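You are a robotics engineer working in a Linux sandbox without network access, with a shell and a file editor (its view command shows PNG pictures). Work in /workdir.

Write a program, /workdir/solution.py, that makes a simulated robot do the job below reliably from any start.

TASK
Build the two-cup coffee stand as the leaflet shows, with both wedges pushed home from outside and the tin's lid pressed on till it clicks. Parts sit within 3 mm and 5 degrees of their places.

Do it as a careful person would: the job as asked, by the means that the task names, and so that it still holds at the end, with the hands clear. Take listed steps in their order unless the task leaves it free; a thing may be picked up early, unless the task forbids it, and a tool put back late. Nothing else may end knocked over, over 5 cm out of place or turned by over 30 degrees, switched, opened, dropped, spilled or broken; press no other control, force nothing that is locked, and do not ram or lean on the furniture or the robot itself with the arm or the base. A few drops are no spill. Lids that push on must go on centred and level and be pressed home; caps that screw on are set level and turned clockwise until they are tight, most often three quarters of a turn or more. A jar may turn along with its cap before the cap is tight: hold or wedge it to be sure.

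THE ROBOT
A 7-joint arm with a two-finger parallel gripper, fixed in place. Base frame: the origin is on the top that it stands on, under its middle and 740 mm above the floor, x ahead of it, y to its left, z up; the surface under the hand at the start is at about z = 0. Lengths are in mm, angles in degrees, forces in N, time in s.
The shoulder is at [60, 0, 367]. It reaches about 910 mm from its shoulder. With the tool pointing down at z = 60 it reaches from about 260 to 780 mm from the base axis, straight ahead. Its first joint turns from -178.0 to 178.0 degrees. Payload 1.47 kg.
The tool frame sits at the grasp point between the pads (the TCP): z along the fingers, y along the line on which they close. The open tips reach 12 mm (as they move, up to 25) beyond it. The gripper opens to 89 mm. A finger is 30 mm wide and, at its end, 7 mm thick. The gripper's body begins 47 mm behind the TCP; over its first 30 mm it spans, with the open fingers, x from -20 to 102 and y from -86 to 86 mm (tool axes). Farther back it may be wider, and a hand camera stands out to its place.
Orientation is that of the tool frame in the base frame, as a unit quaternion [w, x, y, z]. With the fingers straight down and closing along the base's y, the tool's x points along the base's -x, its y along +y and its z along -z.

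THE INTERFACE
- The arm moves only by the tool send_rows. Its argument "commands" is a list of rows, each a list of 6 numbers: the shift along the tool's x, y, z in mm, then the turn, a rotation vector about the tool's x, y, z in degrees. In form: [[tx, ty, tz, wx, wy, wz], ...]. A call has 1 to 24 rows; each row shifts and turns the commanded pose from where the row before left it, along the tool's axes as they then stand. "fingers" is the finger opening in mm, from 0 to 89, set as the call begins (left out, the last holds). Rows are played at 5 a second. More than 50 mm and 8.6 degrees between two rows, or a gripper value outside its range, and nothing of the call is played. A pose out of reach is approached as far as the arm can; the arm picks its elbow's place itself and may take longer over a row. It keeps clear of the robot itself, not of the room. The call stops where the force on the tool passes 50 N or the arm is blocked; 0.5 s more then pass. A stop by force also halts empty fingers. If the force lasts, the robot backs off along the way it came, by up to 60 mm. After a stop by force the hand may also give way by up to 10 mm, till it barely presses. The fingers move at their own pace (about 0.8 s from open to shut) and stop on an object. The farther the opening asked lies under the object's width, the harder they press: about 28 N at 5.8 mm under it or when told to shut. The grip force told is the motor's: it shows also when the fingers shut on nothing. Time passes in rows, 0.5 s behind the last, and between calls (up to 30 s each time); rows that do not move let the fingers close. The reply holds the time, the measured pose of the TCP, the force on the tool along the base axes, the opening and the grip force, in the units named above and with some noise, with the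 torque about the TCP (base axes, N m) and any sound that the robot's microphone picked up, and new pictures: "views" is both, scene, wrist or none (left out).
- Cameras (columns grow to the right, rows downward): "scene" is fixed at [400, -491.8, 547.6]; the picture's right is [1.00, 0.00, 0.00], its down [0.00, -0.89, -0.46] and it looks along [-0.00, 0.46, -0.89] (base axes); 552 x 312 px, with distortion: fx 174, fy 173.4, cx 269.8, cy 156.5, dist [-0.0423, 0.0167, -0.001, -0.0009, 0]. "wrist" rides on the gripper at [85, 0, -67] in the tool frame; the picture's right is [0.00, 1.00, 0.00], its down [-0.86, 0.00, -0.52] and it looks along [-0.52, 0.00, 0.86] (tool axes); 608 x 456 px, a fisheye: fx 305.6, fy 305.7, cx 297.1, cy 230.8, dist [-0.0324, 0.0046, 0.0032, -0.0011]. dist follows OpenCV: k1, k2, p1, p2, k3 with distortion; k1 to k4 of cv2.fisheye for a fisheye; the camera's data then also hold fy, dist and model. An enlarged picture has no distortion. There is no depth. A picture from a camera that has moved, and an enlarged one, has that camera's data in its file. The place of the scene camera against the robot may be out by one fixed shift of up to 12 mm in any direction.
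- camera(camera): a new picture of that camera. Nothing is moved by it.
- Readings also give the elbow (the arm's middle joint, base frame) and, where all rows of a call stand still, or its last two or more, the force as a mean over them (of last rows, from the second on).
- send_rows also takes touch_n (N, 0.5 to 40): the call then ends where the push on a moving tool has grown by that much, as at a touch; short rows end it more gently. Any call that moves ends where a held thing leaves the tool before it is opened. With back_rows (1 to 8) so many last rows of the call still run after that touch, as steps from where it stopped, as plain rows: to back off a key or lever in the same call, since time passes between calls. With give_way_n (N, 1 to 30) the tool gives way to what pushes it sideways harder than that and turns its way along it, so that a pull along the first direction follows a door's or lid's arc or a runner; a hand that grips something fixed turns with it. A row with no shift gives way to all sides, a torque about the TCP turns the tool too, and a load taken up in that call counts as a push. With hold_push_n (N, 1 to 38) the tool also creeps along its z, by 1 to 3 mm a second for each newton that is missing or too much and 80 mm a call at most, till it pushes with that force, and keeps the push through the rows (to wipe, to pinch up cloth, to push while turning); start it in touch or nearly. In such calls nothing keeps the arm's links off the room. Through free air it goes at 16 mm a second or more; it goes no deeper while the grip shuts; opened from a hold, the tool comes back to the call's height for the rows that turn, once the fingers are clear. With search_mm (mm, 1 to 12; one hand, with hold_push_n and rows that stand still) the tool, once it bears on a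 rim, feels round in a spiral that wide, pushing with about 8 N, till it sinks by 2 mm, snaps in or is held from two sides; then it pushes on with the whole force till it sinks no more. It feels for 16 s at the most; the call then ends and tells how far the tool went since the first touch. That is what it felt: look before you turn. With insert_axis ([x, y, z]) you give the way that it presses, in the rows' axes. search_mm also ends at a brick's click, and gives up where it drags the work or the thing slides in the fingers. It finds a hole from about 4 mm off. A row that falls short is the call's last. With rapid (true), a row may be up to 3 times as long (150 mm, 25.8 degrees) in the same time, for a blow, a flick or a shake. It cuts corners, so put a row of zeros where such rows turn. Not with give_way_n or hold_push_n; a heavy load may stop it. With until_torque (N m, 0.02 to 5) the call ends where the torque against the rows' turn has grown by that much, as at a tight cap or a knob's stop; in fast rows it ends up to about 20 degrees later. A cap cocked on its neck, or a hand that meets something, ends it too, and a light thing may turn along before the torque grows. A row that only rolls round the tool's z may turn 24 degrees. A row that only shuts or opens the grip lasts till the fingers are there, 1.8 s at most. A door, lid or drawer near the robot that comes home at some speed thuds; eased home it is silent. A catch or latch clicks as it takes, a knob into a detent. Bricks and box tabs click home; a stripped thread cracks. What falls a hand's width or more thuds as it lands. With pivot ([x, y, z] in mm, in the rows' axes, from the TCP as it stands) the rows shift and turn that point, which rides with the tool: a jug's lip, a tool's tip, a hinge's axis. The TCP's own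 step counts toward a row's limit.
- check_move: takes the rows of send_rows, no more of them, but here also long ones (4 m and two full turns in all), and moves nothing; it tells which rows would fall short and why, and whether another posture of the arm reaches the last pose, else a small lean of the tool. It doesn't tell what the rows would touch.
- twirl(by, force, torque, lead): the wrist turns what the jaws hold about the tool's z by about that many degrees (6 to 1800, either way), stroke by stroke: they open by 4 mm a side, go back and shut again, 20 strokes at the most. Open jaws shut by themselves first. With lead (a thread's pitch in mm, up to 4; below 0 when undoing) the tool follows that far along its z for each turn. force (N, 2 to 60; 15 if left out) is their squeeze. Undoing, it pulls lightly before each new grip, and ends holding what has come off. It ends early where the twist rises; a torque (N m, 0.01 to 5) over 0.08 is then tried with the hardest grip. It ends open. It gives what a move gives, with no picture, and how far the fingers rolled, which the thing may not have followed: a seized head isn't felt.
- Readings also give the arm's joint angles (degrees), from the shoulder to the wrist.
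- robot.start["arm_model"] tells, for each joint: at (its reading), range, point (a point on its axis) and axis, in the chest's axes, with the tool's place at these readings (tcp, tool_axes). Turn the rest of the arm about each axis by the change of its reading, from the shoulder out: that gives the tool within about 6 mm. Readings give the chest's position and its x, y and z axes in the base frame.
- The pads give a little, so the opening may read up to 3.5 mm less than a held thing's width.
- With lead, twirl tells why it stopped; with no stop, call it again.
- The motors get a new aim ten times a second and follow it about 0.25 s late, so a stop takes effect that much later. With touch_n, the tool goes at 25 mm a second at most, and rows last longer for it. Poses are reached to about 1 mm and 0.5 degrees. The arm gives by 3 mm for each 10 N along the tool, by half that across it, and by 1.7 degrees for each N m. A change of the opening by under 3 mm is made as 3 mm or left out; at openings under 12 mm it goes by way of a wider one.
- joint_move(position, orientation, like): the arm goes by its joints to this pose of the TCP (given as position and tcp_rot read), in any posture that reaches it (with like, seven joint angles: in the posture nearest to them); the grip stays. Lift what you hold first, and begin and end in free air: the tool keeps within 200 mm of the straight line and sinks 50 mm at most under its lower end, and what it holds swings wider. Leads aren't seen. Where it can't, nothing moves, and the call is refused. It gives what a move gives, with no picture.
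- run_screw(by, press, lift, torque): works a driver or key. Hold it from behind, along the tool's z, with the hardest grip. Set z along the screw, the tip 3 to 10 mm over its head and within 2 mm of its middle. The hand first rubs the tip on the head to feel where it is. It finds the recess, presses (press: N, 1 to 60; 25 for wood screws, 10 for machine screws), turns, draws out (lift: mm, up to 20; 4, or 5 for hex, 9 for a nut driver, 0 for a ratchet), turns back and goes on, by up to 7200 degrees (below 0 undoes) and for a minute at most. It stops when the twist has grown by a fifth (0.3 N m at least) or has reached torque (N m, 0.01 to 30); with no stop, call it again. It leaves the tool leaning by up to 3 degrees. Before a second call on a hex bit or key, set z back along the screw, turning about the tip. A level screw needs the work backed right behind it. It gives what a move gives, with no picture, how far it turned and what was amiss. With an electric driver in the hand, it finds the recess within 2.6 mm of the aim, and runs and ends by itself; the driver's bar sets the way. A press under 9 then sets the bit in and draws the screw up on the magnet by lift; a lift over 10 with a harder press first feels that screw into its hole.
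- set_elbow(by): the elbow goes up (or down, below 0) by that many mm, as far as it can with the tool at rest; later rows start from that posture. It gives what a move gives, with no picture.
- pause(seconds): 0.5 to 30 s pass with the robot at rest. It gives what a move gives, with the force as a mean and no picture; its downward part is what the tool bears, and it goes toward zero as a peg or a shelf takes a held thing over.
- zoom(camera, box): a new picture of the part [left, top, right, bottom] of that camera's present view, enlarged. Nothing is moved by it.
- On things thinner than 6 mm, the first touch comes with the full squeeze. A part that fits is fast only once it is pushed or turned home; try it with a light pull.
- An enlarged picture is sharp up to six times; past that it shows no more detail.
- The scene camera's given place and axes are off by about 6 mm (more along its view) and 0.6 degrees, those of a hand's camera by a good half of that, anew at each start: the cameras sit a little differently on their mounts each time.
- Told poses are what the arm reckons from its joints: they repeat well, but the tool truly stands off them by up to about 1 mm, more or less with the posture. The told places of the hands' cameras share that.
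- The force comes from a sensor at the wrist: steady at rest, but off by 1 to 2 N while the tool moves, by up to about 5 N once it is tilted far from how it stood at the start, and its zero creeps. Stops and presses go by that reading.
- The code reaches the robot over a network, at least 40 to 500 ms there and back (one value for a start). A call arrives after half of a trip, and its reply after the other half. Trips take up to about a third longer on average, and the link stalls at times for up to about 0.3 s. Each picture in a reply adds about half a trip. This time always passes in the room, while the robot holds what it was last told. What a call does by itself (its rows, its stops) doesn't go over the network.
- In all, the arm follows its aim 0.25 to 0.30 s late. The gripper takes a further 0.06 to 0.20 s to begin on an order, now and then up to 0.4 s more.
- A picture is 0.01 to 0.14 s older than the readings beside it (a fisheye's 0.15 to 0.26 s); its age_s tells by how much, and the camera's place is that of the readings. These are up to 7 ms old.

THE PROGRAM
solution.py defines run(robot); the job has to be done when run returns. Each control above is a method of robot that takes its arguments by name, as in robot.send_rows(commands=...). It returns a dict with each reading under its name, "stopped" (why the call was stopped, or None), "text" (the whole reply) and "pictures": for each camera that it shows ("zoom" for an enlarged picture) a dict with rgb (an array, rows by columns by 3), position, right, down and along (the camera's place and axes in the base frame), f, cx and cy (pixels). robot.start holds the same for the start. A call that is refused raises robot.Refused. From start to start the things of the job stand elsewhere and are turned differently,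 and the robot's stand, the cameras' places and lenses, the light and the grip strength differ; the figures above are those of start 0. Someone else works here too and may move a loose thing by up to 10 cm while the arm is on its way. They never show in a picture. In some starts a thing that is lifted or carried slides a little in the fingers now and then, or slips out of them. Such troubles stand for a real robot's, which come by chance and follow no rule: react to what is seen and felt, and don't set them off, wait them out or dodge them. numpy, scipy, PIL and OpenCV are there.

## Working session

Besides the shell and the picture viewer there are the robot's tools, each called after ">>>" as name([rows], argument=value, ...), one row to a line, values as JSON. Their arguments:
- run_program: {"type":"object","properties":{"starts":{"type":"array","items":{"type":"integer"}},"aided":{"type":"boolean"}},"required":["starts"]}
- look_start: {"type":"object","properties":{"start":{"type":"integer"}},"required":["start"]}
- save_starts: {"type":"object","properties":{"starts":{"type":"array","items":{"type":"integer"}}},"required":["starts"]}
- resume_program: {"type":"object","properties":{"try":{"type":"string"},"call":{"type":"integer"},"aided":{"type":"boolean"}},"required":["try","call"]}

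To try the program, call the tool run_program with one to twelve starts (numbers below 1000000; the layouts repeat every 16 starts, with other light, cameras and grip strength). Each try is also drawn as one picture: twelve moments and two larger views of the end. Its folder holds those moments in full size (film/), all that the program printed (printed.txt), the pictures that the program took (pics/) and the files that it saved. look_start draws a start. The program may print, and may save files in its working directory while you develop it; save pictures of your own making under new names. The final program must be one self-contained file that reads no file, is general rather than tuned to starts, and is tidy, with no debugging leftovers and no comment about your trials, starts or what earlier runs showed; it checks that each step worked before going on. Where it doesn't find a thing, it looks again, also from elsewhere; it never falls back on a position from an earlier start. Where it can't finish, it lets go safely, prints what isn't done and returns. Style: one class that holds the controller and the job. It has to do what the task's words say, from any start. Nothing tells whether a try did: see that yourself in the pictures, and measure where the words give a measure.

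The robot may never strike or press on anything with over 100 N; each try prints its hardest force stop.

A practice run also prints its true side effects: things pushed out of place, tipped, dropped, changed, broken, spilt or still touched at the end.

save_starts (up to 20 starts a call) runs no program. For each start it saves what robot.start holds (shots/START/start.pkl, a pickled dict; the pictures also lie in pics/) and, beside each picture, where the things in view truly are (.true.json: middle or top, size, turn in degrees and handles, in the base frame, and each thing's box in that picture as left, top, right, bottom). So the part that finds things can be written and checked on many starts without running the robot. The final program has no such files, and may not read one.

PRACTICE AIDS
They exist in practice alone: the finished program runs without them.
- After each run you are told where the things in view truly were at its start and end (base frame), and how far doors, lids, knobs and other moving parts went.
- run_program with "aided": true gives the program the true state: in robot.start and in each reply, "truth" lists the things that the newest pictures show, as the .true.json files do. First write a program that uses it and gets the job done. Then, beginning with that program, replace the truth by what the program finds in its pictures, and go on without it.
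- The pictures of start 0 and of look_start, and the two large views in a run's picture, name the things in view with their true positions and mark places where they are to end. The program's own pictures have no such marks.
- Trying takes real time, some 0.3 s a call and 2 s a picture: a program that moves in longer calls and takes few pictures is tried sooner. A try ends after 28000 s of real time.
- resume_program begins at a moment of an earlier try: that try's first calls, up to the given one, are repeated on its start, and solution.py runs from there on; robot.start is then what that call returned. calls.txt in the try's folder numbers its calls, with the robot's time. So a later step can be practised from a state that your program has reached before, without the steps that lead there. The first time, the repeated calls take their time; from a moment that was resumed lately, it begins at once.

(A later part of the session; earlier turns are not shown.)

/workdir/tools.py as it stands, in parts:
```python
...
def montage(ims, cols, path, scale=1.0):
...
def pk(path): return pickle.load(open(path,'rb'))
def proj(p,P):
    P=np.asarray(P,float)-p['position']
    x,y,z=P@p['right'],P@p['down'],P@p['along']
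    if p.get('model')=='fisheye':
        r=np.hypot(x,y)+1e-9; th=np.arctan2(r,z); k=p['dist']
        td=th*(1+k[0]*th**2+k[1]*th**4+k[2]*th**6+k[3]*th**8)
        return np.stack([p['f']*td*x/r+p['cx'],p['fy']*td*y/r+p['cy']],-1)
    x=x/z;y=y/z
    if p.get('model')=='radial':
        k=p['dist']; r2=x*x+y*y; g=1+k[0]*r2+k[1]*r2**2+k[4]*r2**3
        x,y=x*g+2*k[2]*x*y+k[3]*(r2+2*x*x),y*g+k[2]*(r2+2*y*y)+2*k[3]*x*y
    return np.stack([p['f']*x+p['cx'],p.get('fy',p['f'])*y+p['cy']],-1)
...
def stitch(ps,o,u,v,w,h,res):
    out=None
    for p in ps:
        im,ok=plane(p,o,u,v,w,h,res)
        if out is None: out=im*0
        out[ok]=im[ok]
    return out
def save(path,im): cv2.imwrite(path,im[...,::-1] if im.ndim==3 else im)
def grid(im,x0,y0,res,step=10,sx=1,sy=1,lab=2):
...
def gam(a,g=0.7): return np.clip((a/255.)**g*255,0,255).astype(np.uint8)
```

View /workdir/tmp/b.png

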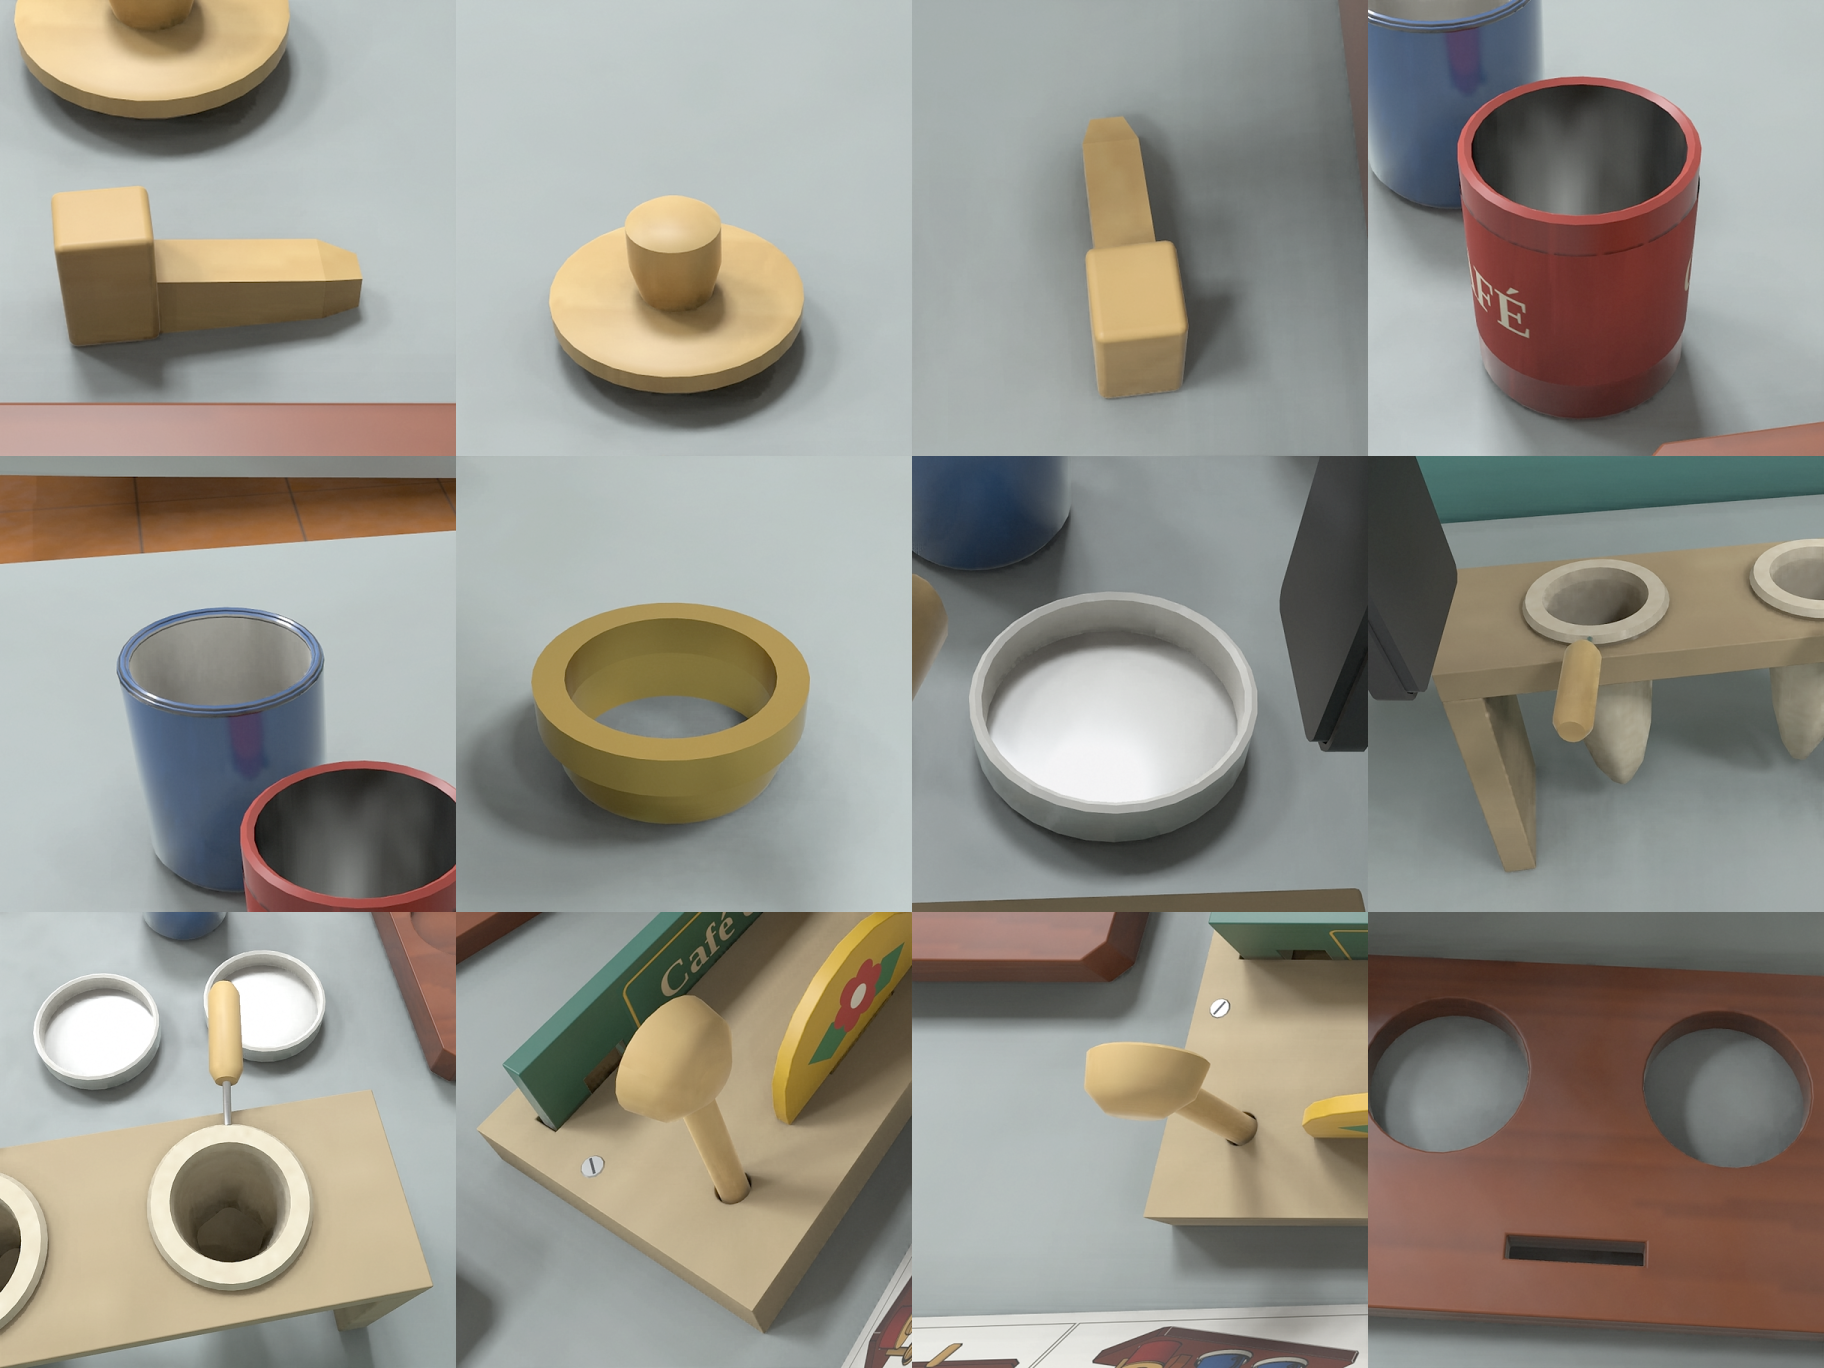

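```bash
cd /workdir; cat > eng.py <<'EOF'
from tools import *
from scipy.spatial import ConvexHull
from scipy.spatial.transform import Rotation as Rot
from scipy.ndimage import gaussian_filter1d
np.set_printoptions(precision=2,suppress=True,linewidth=200)
def pose(x=0,y=0,z=0,yaw=0,pitch=0,roll=0):
    T=np.eye(4);T[:3,:3]=Rot.from_euler('ZYX',[yaw,pitch,roll],degrees=True).as_matrix();T[:3,3]=x,y,z;return T
def twist(v):
    T=np.eye(4);T[:3,:3]=Rot.from_rotvec(v[3:],degrees=True).as_matrix();T[:3,3]=v[:3];return T
def tf(T,P): return np.asarray(P,float)@T[:3,:3].T+T[:3,3]
def ring(r,z,x=0,y=0,n=48):
    a=np.arange(n)*2*np.pi/n; return np.c_[x+r*np.cos(a),y+r*np.sin(a),np.full(n,z)]
def lathe(*rz,n=48): return np.vstack([ring(r,z,n=n) for r,z in rz])
def rect(x0,x1,y0,y1,z,c=0):
    if c: return np.array([[x0+c,y0,z],[x1-c,y0,z],[x1,y0+c,z],[x1,y1-c,z],[x1-c,y1,z],[x0+c,y1,z],[x0,y1-c,z],[x0,y0+c,z]],float)
    return np.array([[x0,y0,z],[x1,y0,z],[x1,y1,z],[x0,y1,z]],float)
def box(x0,x1,y0,y1,z0,z1,c=0): return np.vstack([rect(x0,x1,y0,y1,z0,c),rect(x0,x1,y0,y1,z1,c)])
def prism(xz,h): return np.array([[x,s*h,z] for x,z in xz for s in(-1,1)],float)
def build(pieces,loops=(),step=1.5):
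    V=np.vstack(list(pieces)+list(loops)); E=[]; o=0; planes=[]
    for k,v in enumerate(pieces):
        h=ConvexHull(v); eq=h.equations; planes.append(np.unique(eq.round(4),axis=0))
        for f,(tri,nb) in enumerate(zip(h.simplices,h.neighbors)):
            for j,g in enumerate(nb):
                if g>f and eq[f,:3]@eq[g,:3]<0.9999:
                    a,b=np.delete(tri,j); E.append((a+o,b+o,k,*eq[f,:3],*eq[g,:3]))
        o+=len(v)
    for v in loops:
        c=v.mean(0); up=np.cross(v[0]-c,v[1]-c); up/=np.linalg.norm(up)
        for i in range(len(v)):
            j=(i+1)%len(v); n=np.cross(up,v[j]-v[i]); E.append((i+o,j+o,-1,*up,*(n/np.linalg.norm(n))))
        o+=len(v)
    E=np.array(E); a,b=E[:,0].astype(int),E[:,1].astype(int)
    n=np.maximum(1,np.round(np.linalg.norm(V[a]-V[b],axis=1)/step)).astype(int)
    idx=np.repeat(np.arange(len(E)),n); t=np.concatenate([(np.arange(k)+.5)/k for k in n])[:,None]
    m=dict(a=a[idx],b=b[idx],t=t,own=E[idx,2],n0=E[idx,3:6],n1=E[idx,6:9])
    P=V[m['a']]*(1-t)+V[m['b']]*t; d=V[m['b']]-V[m['a']]; m['P']=P; m['d']=d/np.linalg.norm(d,axis=1,keepdims=True)
    keep=np.ones(len(P),bool)
    for k,eq in enumerate(planes): keep&=(m['own']==k)|(m['own']<0)|((P@eq[:,:3].T+eq[:,3]).max(1)>0.2)
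    m={k:v[keep] for k,v in m.items()}; m['planes']=planes
    return m
def blocked(P,C,eq,margin):
    s0=P@eq[:,:3].T+eq[:,3]-margin; ds=(C-P)@eq[:,:3].T
    t=-s0/np.where(np.abs(ds)<1e-9,1e-9,ds)
    return np.maximum(np.where(ds<0,t,0).max(1),0)<np.minimum(np.where(ds>=0,t,1).min(1),1)
def camT(p,cal=None):
    T=np.eye(4);T[:3,:3]=Rot.from_matrix(np.c_[p['right'],p['down'],p['along']]).as_matrix();T[:3,3]=p['position']
    return T if cal is None else T@twist(cal)
def fixed(p,cal):
    T=camT(p,cal); q=dict(p); q.update(position=T[:3,3],right=T[:3,0],down=T[:3,1],along=T[:3,2]); return q
def visible(m,T,p,crease=True,zmin=-1e9):
    C=tf(np.linalg.inv(T),p['position']); v=C-m['P']; v/=np.linalg.norm(v,axis=1,keepdims=True)
    f0,f1=(v*m['n0']).sum(1),(v*m['n1']).sum(1)
    sil=f0*f1<0; cr=(f0>0)&(f1>0)&((m['n0']*m['n1']).sum(1)<0.6)&crease
    ok=np.where(m['own']<0,f0>0.05,sil|cr)&(m['P'][:,2]>zmin)
    i=np.flatnonzero(ok)
    for eq in m['planes']: i=i[~blocked(m['P'][i],C,eq,-0.15)]
    n=np.cross(m['d'][i],v[i]); s=np.linalg.norm(n,axis=1); i,n=i[s>0.2],n[s>0.2]/s[s>0.2,None]
    n*=np.sign((n*(m['n0'][i]+m['n1'][i])).sum(1)+1e-9)[:,None]
    return i,tf(T,m['P'][i]),n@T[:3,:3].T,m['d'][i]@T[:3,:3].T
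def profiles(p,P,n,d,reach,step=0.1):
    if 'img' not in p: p['img']=np.log(p['rgb'].astype(np.float32)+25)
    o=np.arange(-reach,reach+1e-6,step)
    G=0; ok=True
    for s in (-0.5,0,0.5):
        uv=proj(p,(P+s*d)[:,None]+o[None,:,None]*n[:,None]).astype(np.float32)
        G=G+cv2.remap(p['img'],uv[...,0],uv[...,1],cv2.INTER_LINEAR,borderMode=cv2.BORDER_REPLICATE)/3
    c=uv[:,len(o)//2]; h,w=p['rgb'].shape[:2]
    ok=(c>4).all(1)&(c[:,0]<w-5)&(c[:,1]<h-5)
    px=np.median(np.linalg.norm(P-p['position'],axis=1))/p['f']
    sg=max(0.12,0.7*px)
    g=gaussian_filter1d(G,sg/step,axis=1,order=1)*(sg/step)*2.5
    lum=g.mean(2); g=np.sqrt(lum**2+3*((g-lum[...,None])**2).sum(2))
    return o,g,ok,px
def peaks(o,g,sig,gmin=0.025):
    pkk=(g[:,1:-1]>g[:,:-2])&(g[:,1:-1]>=g[:,2:])
    sc=np.where(pkk,g[:,1:-1]/(g[:,1:-1]+0.1)*np.exp(-0.5*(o[1:-1]/sig)**2),0)
    k=sc.argmax(1)+1; r=np.arange(len(g)); a,b,c=g[r,k-1],g[r,k],g[r,k+1]
    off=o[k]+(o[1]-o[0])*np.clip(0.5*(a-c)/(a-2*b+c-1e-9),-.5,.5)
    return off,np.where(b>gmin,sc.max(1),0)
def bundle(items,cal,calfree,sigs=(2,2,1.5,1,1,0.7,0.5,0.4,0.3,0.3,0.3),verbose=True,picfree=0):
    """items: dict(fn,par(dict),free(list),T,dof(list),pics)"""
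    cal=np.array(cal,float)
    keys=sorted({tuple(p['position']) for it in items for p in it['pics']}); dp=np.zeros((len(keys),3))
    for sig in sigs:
        cols=6+sum(len(it['free'])+len(it['dof']) for it in items); c0=cols; cols+=3*len(keys); A=[];b=[];W=[];c=6
        for it in items:
            pc,lp=it['fn'](**it['par']); m=build(pc,lp); V=np.vstack(list(pc)+list(lp)); dV=[]
            for k in it['free']:
                p2,l2=it['fn'](**{**it['par'],k:it['par'][k]+1e-3}); dV.append((np.vstack(list(p2)+list(l2))-V)*1e3)
            it['m']=m; it['res']=[]
            for p0 in it['pics']:
                kk=keys.index(tuple(p0['position']))
                p=fixed(p0,cal); p['position']=p['position']+dp[kk]; T=it['T']
                i,P,n,d=visible(m,T,p,zmin=it.get('zmin',-1e9))
                o,g,ok,px=profiles(p,P,n,d,2.5*sig+.5); p0['img']=p['img']
                off,w=peaks(o,g,sig); w=w*ok
                J=np.zeros((len(i),cols)); Rc=camT(p)[:3,:3]
                J[:,:3]=-n@Rc; J[:,3:6]=-np.radians(np.cross(P-p['position'],n)@Rc)
                J[:,c0+3*kk:c0+3*kk+3]=-n
                nl=n@T[:3,:3]; Jp=np.c_[nl,np.radians(np.cross(m['P'][i],nl))]
                J[:,c:c+len(it['dof'])]=Jp[:,it['dof']]
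                for q,dv in enumerate(dV): J[:,c+len(it['dof'])+q]=((dv[m['a'][i]]*(1-m['t'][i])+dv[m['b'][i]]*m['t'][i])*nl).sum(1)
                A.append(J);b.append(off);W.append(w); it['res'].append((p,P,n,off,w,ok))
            c+=len(it['free'])+len(it['dof'])
        A=np.vstack(A);b=np.concatenate(b);W=np.concatenate(W)
        reg=np.full(cols,0.05); reg[:6]=1e-3 if calfree else 1e9; reg[c0:]=1e9 if not picfree else picfree
        rhs=np.zeros(cols); rhs[c0:]=-reg[c0:]*dp.ravel()
        x=np.zeros(cols)
        for _ in range(5):
            w=W/(1+((b-A@x)/(0.5*sig))**2); x=np.linalg.solve(A.T@(A*w[:,None])+np.diag(reg),A.T@(w*b)+rhs)
        cal+=x[:6]; c=6; dp+=x[c0:].reshape(-1,3)
        for it in items:
            v=np.zeros(6); v[it['dof']]=x[c:c+len(it['dof'])]; it['T']=it['T']@twist(v); c+=len(it['dof'])
            for k in it['free']: it['par'][k]+=x[c]; c+=1
    if verbose:
        print('cal',cal)
        if picfree: print(np.c_[keys,dp])
        for it in items:
            print(it['fn'].__name__,it['T'][:3,3],Rot.from_matrix(it['T'][:3,:3]).as_euler('ZYX',degrees=True),{k:round(float(v),2) for k,v in it['par'].items()})
            print('   support',[round(float(((np.abs(off)<0.3)&(w>0)).sum()/max(1,ok.sum())),2) for p,P,n,off,w,ok in it['res']])
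    return cal
def draw(r,scale=1):
    p,P,n,off,w,ok=r; im=cv2.resize(gam(p['rgb']),None,fx=scale,fy=scale)
    for uv,o_,w_ in zip(proj(p,P[ok]),off[ok],w[ok]):
        cv2.circle(im,tuple(int(v) for v in (uv*scale+(scale-1)/2)*16),16,(0,255,0) if abs(o_)<0.3 and w_>0 else (255,0,255),-1,cv2.LINE_AA,4)
    return im
EOF
cat > m1.py <<'EOF'
from eng import *
d='runs/006_start0/'
L=lambda n: pk(d+n+'.pkl')
def base(W,Ln,H,c,dx,dy,ds,dr,mx,ml,mw,ms,tx,ty,tr,sx,sy,sr):
    return [box(-W/2,W/2,-Ln/2,Ln/2,0,H,c)],[ring(dr,H,dx,dy+s*ds) for s in(-1,1)]+[rect(mx-ml/2,mx+ml/2,dy+s*ms-mw/2,dy+s*ms+mw/2,H) for s in(-1,1)]+[ring(tr,H,tx,ty),ring(sr,H,sx,sy,24)]
par=dict(W=132,Ln=324,H=25,c=8,dx=-17.5,dy=34,ds=44,dr=36,mx=21.5,ml=34.5,mw=19,ms=98.5,tx=-23.5,ty=-124,tr=28,sx=39.5,sy=-124,sr=6)
it=dict(fn=base,par=par,free=['H'],T=pose(317.5,-246.5),dof=[0,1,5],pics=[L(f'b{i}_z{j}') for i in range(6) for j in range(3)])
cal=bundle([it],np.zeros(6),True,sigs=(4,4,3,3,2,2,1.5))
it['free']=list(par)
cal=bundle([it],cal,True)
cal=bundle([it],cal,True,picfree=5,sigs=(.5,.4,.3,.3,.3))
montage([draw(it['res'][k]) for k in (0,5,7,9,14,17)],3,'tmp/a.png')
EOF
time python3 m1.py
```

```text
cal [-3.79  0.82 -4.73  0.02  0.26 -0.71]
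base [ 314.8  -249.77    0.  ] [0.8 0.  0. ] {'W': 132.0, 'Ln': 324.0, 'H': 27.88, 'c': 8.0, 'dx': -17.5, 'dy': 34.0, 'ds': 44.0, 'dr': 36.0, 'mx': 21.5, 'ml': 34.5, 'mw': 19.0, 'ms': 98.5, 'tx': -23.5, 'ty': -124.0, 'tr': 28.0, 'sx': 39.5, 'sy': -124.0, 'sr': 6.0}
   support [0.8, 0.72, 0.78, 0.26, 0.58, 0.45, 0.48, 0.52, 0.51, 0.67, 0.68, 0.54, 0.38, 0.44, 0.33, 0.27, 0.28, 0.24]
cal [-2.11 -2.18 -8.02 -0.45 -0.16 -0.21]
base [ 314.8 -250.1    0. ] [0.15 0.   0.  ] {'W': 134.76, 'Ln': 329.65, 'H': 25.27, 'c': 8.03, 'dx': -18.15, 'dy': 34.86, 'ds': 44.97, 'dr': 36.53, 'mx': 21.79, 'ml': 35.34, 'mw': 19.1, 'ms': 100.05, 'tx': -24.0, 'ty': -126.31, 'tr': 28.34, 'sx': 40.01, 'sy': -126.19, 'sr': 5.87}
   support [0.91, 0.87, 0.88, 0.73, 0.87, 0.82, 0.97, 0.98, 0.98, 0.98, 0.99, 0.99, 0.97, 1.0, 1.0, 0.5, 0.76, 0.81]
cal [-2.05 -2.1  -7.51 -0.4  -0.19 -0.11]
[[ 213.7  -246.6   306.4    -0.13   -0.11    0.23]
 [ 316.2  -325.2   314.5    -0.06    0.23    0.17]
 [ 351.1  -147.6   307.5     0.     -0.11    0.06]
 [ 391.1  -245.7   438.2    -0.01    0.1     0.04]
 [ 396.1  -245.    314.9     0.11    0.03   -0.14]
 [ 396.1  -244.9   314.9     0.13   -0.05   -0.  ]
 [ 396.1  -244.9   315.      0.13   -0.1    -0.2 ]
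 [ 487.9  -245.8   194.1    -0.17    0.01   -0.17]]
base [ 314.8  -250.22    0.  ] [0.05 0.   0.  ] {'W': 134.81, 'Ln': 329.77, 'H': 24.77, 'c': 8.05, 'dx': -18.13, 'dy': 34.94, 'ds': 44.97, 'dr': 36.53, 'mx': 21.76, 'ml': 35.3, 'mw': 19.11, 'ms': 100.06, 'tx': -23.97, 'ty': -126.29, 'tr': 28.27, 'sx': 40.02, 'sy': -126.21, 'sr': 5.86}
   support [0.94, 0.87, 0.89, 0.96, 0.93, 0.92, 0.96, 0.99, 0.98, 0.99, 1.0, 1.0, 0.97, 1.0, 1.0, 0.66, 0.73, 0.7]
real	0m9.780s
user	0m12.481s
sys	0m0.525s
```

View /workdir/tmp/a.png

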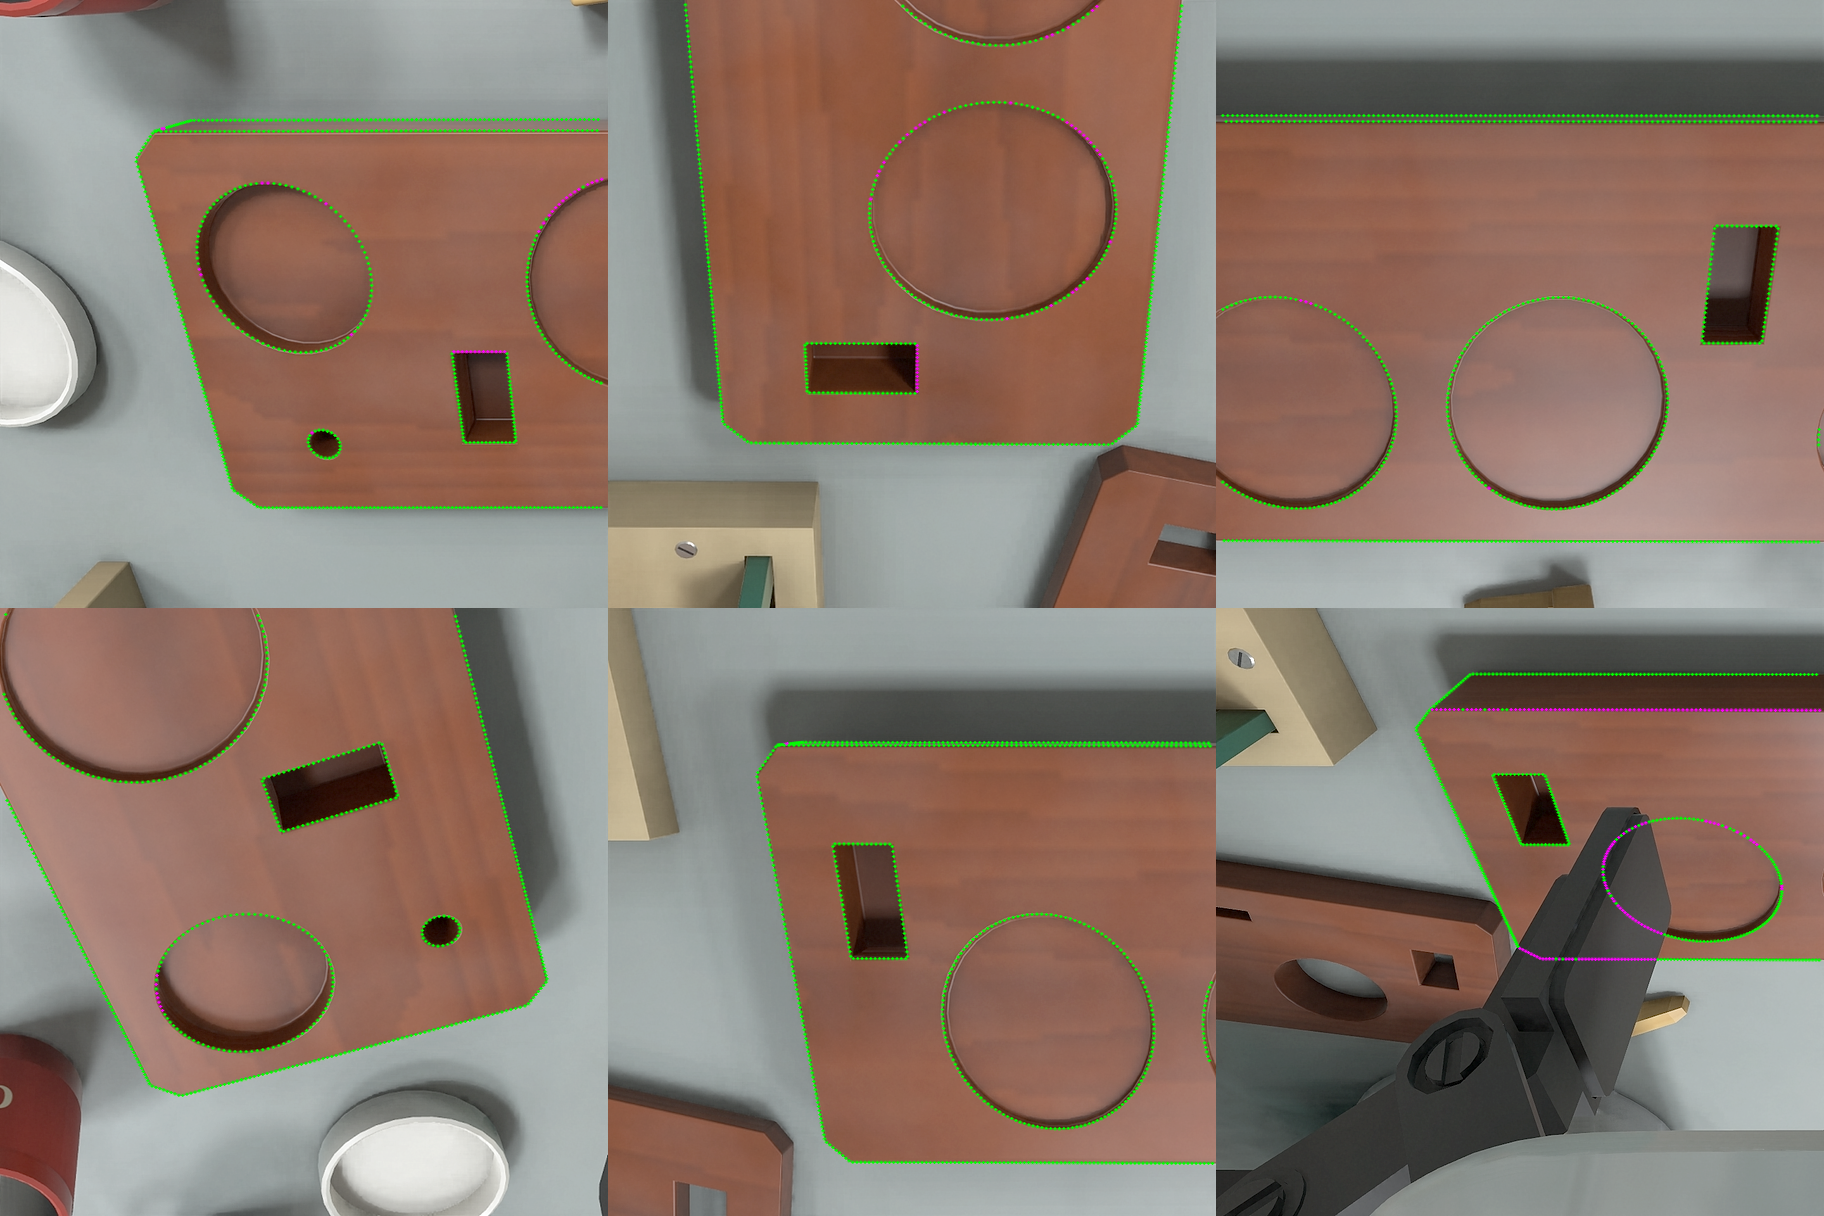

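```bash
cd /workdir; cat > m2.py <<'EOF'
from eng import *
cal=np.array([-2.05,-2.1,-7.6,-0.41,-0.19,-0.12])
L=lambda n,d='006': fixed(pk(f'runs/{d}_start0/'+n+'.pkl'),cal)
up=stitch([L('up2')]+[L(f'up2_z{i}') for i in (2,1,0)],[400,204,235],[1,0,0],[0,0,-1],80,220,0.2)
up=grid(gam(up),400,235,0.2,sy=-1,lab=1)
up1=grid(gam(stitch([L('upS','005')]+[L(f'upS_z{i}','005') for i in (0,3,2,1)],[400,121,235],[1,0,0],[0,0,-1],80,220,0.2)),400,235,0.2,sy=-1,lab=1)
rail=grid(gam(stitch([L(f'rack_z{i}','005') for i in (0,3,1,2)],[371,-40,70],[0,1,0],[0,0,-1],220,60,0.2)),-40,70,0.2,sy=-1,lab=1)
cr=grid(gam(stitch([L(f'rack_z{i}','005') for i in (0,5,4)],[442,-50,130],[0,1,0],[0,0,-1],160,110,0.2)),-50,130,0.2,sy=-1,lab=1)
out=np.zeros((1100,1900,3),np.uint8); out[:,:400]=up; out[:,400:800]=up1; out[:rail.shape[0],800:800+rail.shape[1]]=rail; out[320:320+cr.shape[0],800:800+cr.shape[1]]=cr
save('tmp/a.png',out)
T=pose(226,75,14,-13)
tb=grid(gam(stitch([L('top2')]+[L(f'top2_z{i}') for i in range(3)],tf(T,[-70,-140,0]),T[:3,1],T[:3,0],280,140,0.2)),-140,-70,0.2,lab=1)
save('tmp/b.png',tb)
EOF
python3 m2.py
```

```text
(no output)
```

View /workdir/tmp/a.png

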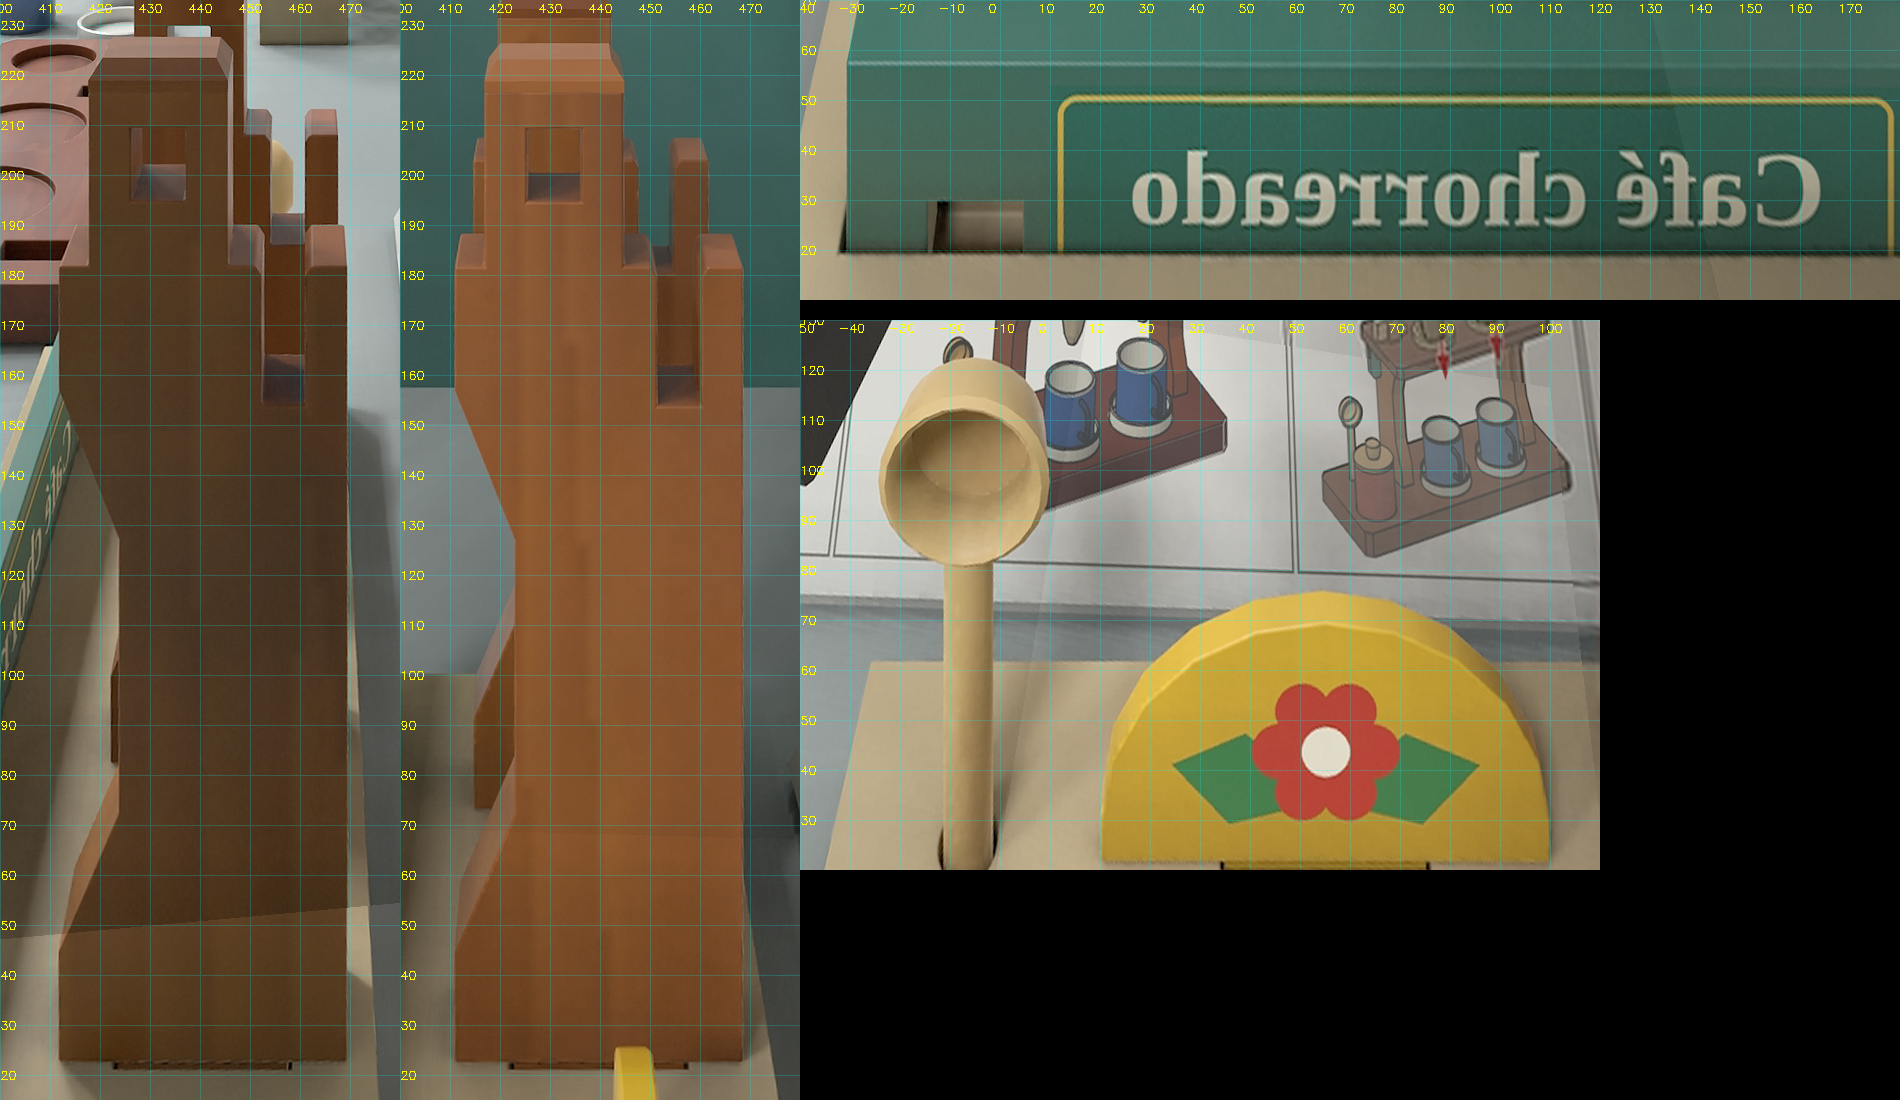

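View /workdir/tmp/b.png

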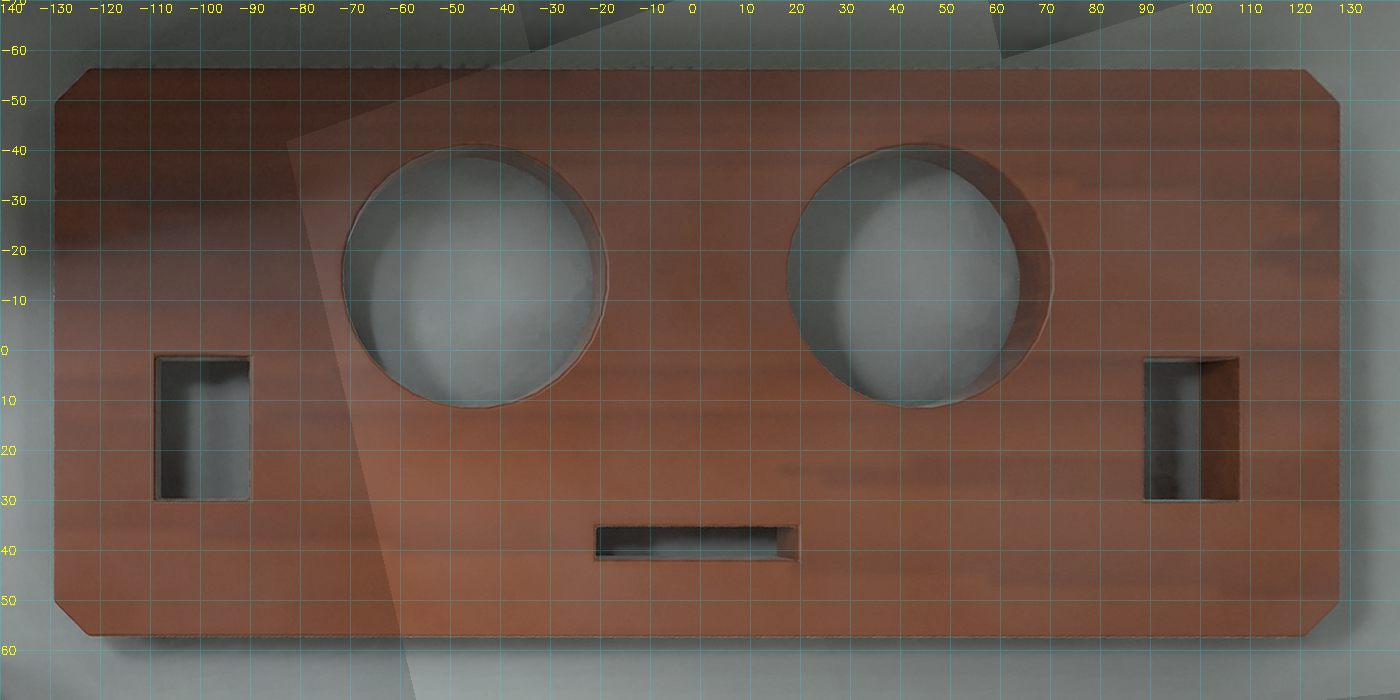

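```bash
cd /workdir; cat > m3.py <<'EOF'
from eng import *
import os
cal=np.array([-2.05,-2.1,-7.6,-0.41,-0.19,-0.12])
def L(s): return [pk(f'runs/00{n[0]}_start0/'+n[1:]+'.pkl') for n in s.split()]
def base(W,Ln,H,c,dx,dy,ds,dr,mx,ml,mw,ms,tx,ty,tr,sx,sy,sr):
    return [box(-W/2,W/2,-Ln/2,Ln/2,0,H,c)],[ring(dr,H,dx,dy+s*ds) for s in(-1,1)]+[rect(mx-ml/2,mx+ml/2,dy+s*ms-mw/2,dy+s*ms+mw/2,H) for s in(-1,1)]+[ring(tr,H,tx,ty),ring(sr,H,sx,sy,24)]
def board(W,Ln,H,c,hx,hs,hr,mx,ml,mw,ms,sx,sw,sl):
    return [box(-W/2,W/2,-Ln/2,Ln/2,0,H,c)],[ring(hr,H,hx,s*hs) for s in(-1,1)]+[rect(mx-ml/2,mx+ml/2,s*ms-mw/2,s*ms+mw/2,H) for s in(-1,1)]+[rect(sx-sw/2,sx+sw/2,-sl/2,sl/2,H)]
def dish(r,ri,h,rb): return [lathe((rb,0),(r,h))],[ring(ri,h)]
def tin(r,ri,h,rb): return [lathe((rb,0),(r,h))],[ring(ri,h)]
def cup(r,ri,h,rb): return [lathe((rb,0),(r,h))],[ring(ri,h)]
def collar(r,ri,h,hf,rb): return [lathe((r,hf),(r,h)),lathe((rb,0),(rb,hf))],[ring(ri,h)]
def lid(r,z0,z1,k0,k1,zk,k2,zt): return [lathe((r,z0),(r,z1)),lathe((k0,z1),(k1,zk),(k2,zt),n=24)],[]
def wedge(l,w,h,b,h0,h1,x1,x2,bt,h2): return [box(-l,0,-w,w,0,h),np.vstack([prism([(0,0),(0,h0),(x1,0),(x1,h1)],b),prism([(x2,0),(x2,h2)],bt)])],[]
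I=[]
def add(fn,par,T,pics,dof=[0,1],free=None,**k): I.append(dict(fn=fn,par=par,free=[],full=list(par) if free is None else free,T=T,dof=dof,pics=L(pics),**k))
add(base,dict(W=135,Ln=330,H=25,c=8,dx=-18,dy=35,ds=45,dr=36.5,mx=22,ml=35.2,mw=19.2,ms=100,tx=-24,ty=-126,tr=28.2,sx=40,sy=-126,sr=5.8),pose(315,-250),' '.join(f'6b{i}_z{j}' for i in range(6) for j in range(3))+' 5baseS_z0 5baseS_z1 5baseS_z2',dof=[0,1,2,5])
add(board,dict(W=115,Ln=260,H=14,c=7,hx=-15,hs=45,hr=26.7,mx=15.5,ml=29.2,mw=19.2,ms=100,sx=39,sw=7,sl=41),pose(226,75,0,-13),'6top1_z0 6top1_z1 6top1_z2 6top2_z0 6top2_z1 6top2_z2 5top_z0 5top_z1 5top_z2',dof=[0,1,2,5])
add(dish,dict(r=35,ri=32,h=15,rb=35),pose(319,-499),'5dish_z0 6dish1_z0 6tin2_z3 6sock3_z0',dof=[0,1,2])
add(tin,dict(r=27,ri=24,h=62,rb=27),pose(189,-415),'5tin_z0 6tin1_z0 6tin2_z0',dof=[0,1,2])
add(cup,dict(r=28,ri=25,h=58,rb=27),pose(99.4,-438.5),'5cup_z0 6tin1_z1 6tin2_z1',dof=[0,1,2])
add(collar,dict(r=30,ri=22.5,h=21,hf=12,rb=26),pose(174,-677),'5collar_z0 6col1_z0 6dish1_z3 5sockS',dof=[0,1,2])
add(lid,dict(r=27,z0=8,z1=12,k0=8,k1=9.5,zk=25,k2=3,zt=28),pose(133,-265),'5lid_z0 6wedge1_z1 6wedge2_z1')
add(wedge,dict(l=14,w=7,h=24,b=5.3,h0=13,h1=10,x1=31,x2=38,bt=3,h2=7),pose(205.5,-265,0,97),'5wedge_z0 5wedgeS_z0 6wedge1_z0 6wedge2_z0',dof=[0,1,2,5])
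bundle(I,cal,False,sigs=(3,3,2,2,1.5,1.5,1),verbose=False)
for it in I: it['free']=it['full']
cal=bundle(I,cal,False,sigs=(1.5,1.5,1,1,.7,.7,.5,.4,.3,.3))
EOF
time python3 m3.py
```

```text
cal [-2.05 -2.1  -7.6  -0.41 -0.19 -0.12]
base [ 314.82 -250.14   -0.14] [0.06 0.   0.  ] {'W': 134.64, 'Ln': 329.48, 'H': 25.2, 'c': 8.01, 'dx': -18.13, 'dy': 34.85, 'ds': 44.93, 'dr': 36.49, 'mx': 21.76, 'ml': 35.33, 'mw': 19.13, 'ms': 99.99, 'tx': -24.03, 'ty': -126.12, 'tr': 28.4, 'sx': 39.98, 'sy': -126.1, 'sr': 5.87}
   support [0.9, 0.88, 0.89, 0.72, 0.87, 0.7, 0.92, 0.95, 0.98, 0.98, 0.95, 0.98, 0.96, 0.97, 1.0, 0.65, 0.78, 0.81, 0.51, 0.43, 0.35]
board [226.28  74.93  -2.48] [-13.03   0.     0.  ] {'W': 114.75, 'Ln': 259.82, 'H': 13.48, 'c': 7.06, 'hx': -15.52, 'hs': 44.93, 'hr': 26.56, 'mx': 15.45, 'ml': 29.04, 'mw': 19.41, 'ms': 100.1, 'sx': 38.48, 'sw': 6.75, 'sl': 40.56}
   support [0.98, 0.97, 0.99, 0.99, 0.99, 0.98, 0.97, 1.0, 1.0]
dish [ 318.84 -498.84    0.  ] [0. 0. 0.] {'r': 34.99, 'ri': 31.92, 'h': 12.15, 'rb': 34.91}
   support [0.99, 0.99, 0.99, 0.28]
tin [ 188.49 -414.75   -0.22] [0. 0. 0.] {'r': 26.97, 'ri': 23.91, 'h': 59.67, 'rb': 27.2}
   support [0.94, 0.56, 0.97]
cup [  99.86 -438.82    1.08] [0. 0. 0.] {'r': 27.96, 'ri': 24.87, 'h': 54.87, 'rb': 27.86}
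   support [0.69, 0.58, 0.98]
collar [ 174.3  -676.83   -1.72] [0. 0. 0.] {'r': 29.97, 'ri': 22.82, 'h': 20.39, 'hf': 11.27, 'rb': 25.11}
   support [0.99, 0.91, 0.23, 1.0]
lid [ 132.88 -265.49    0.  ] [0. 0. 0.] {'r': 27.97, 'z0': 7.67, 'z1': 7.68, 'k0': 8.98, 'k1': 10.05, 'zk': 23.67, 'k2': 3.4, 'zt': 27.86}
   support [0.94, 0.98, 0.96]
wedge [ 205.43 -262.87   -2.43] [97.  0.  0.] {'l': 15.74, 'w': 6.83, 'h': 23.26, 'b': 5.04, 'h0': 12.69, 'h1': 9.46, 'x1': 29.27, 'x2': 36.45, 'bt': 2.96, 'h2': 6.87}
   support [0.9, 0.87, 0.93, 0.93]
real	0m15.890s
user	0m20.003s
sys	0m1.425s
```

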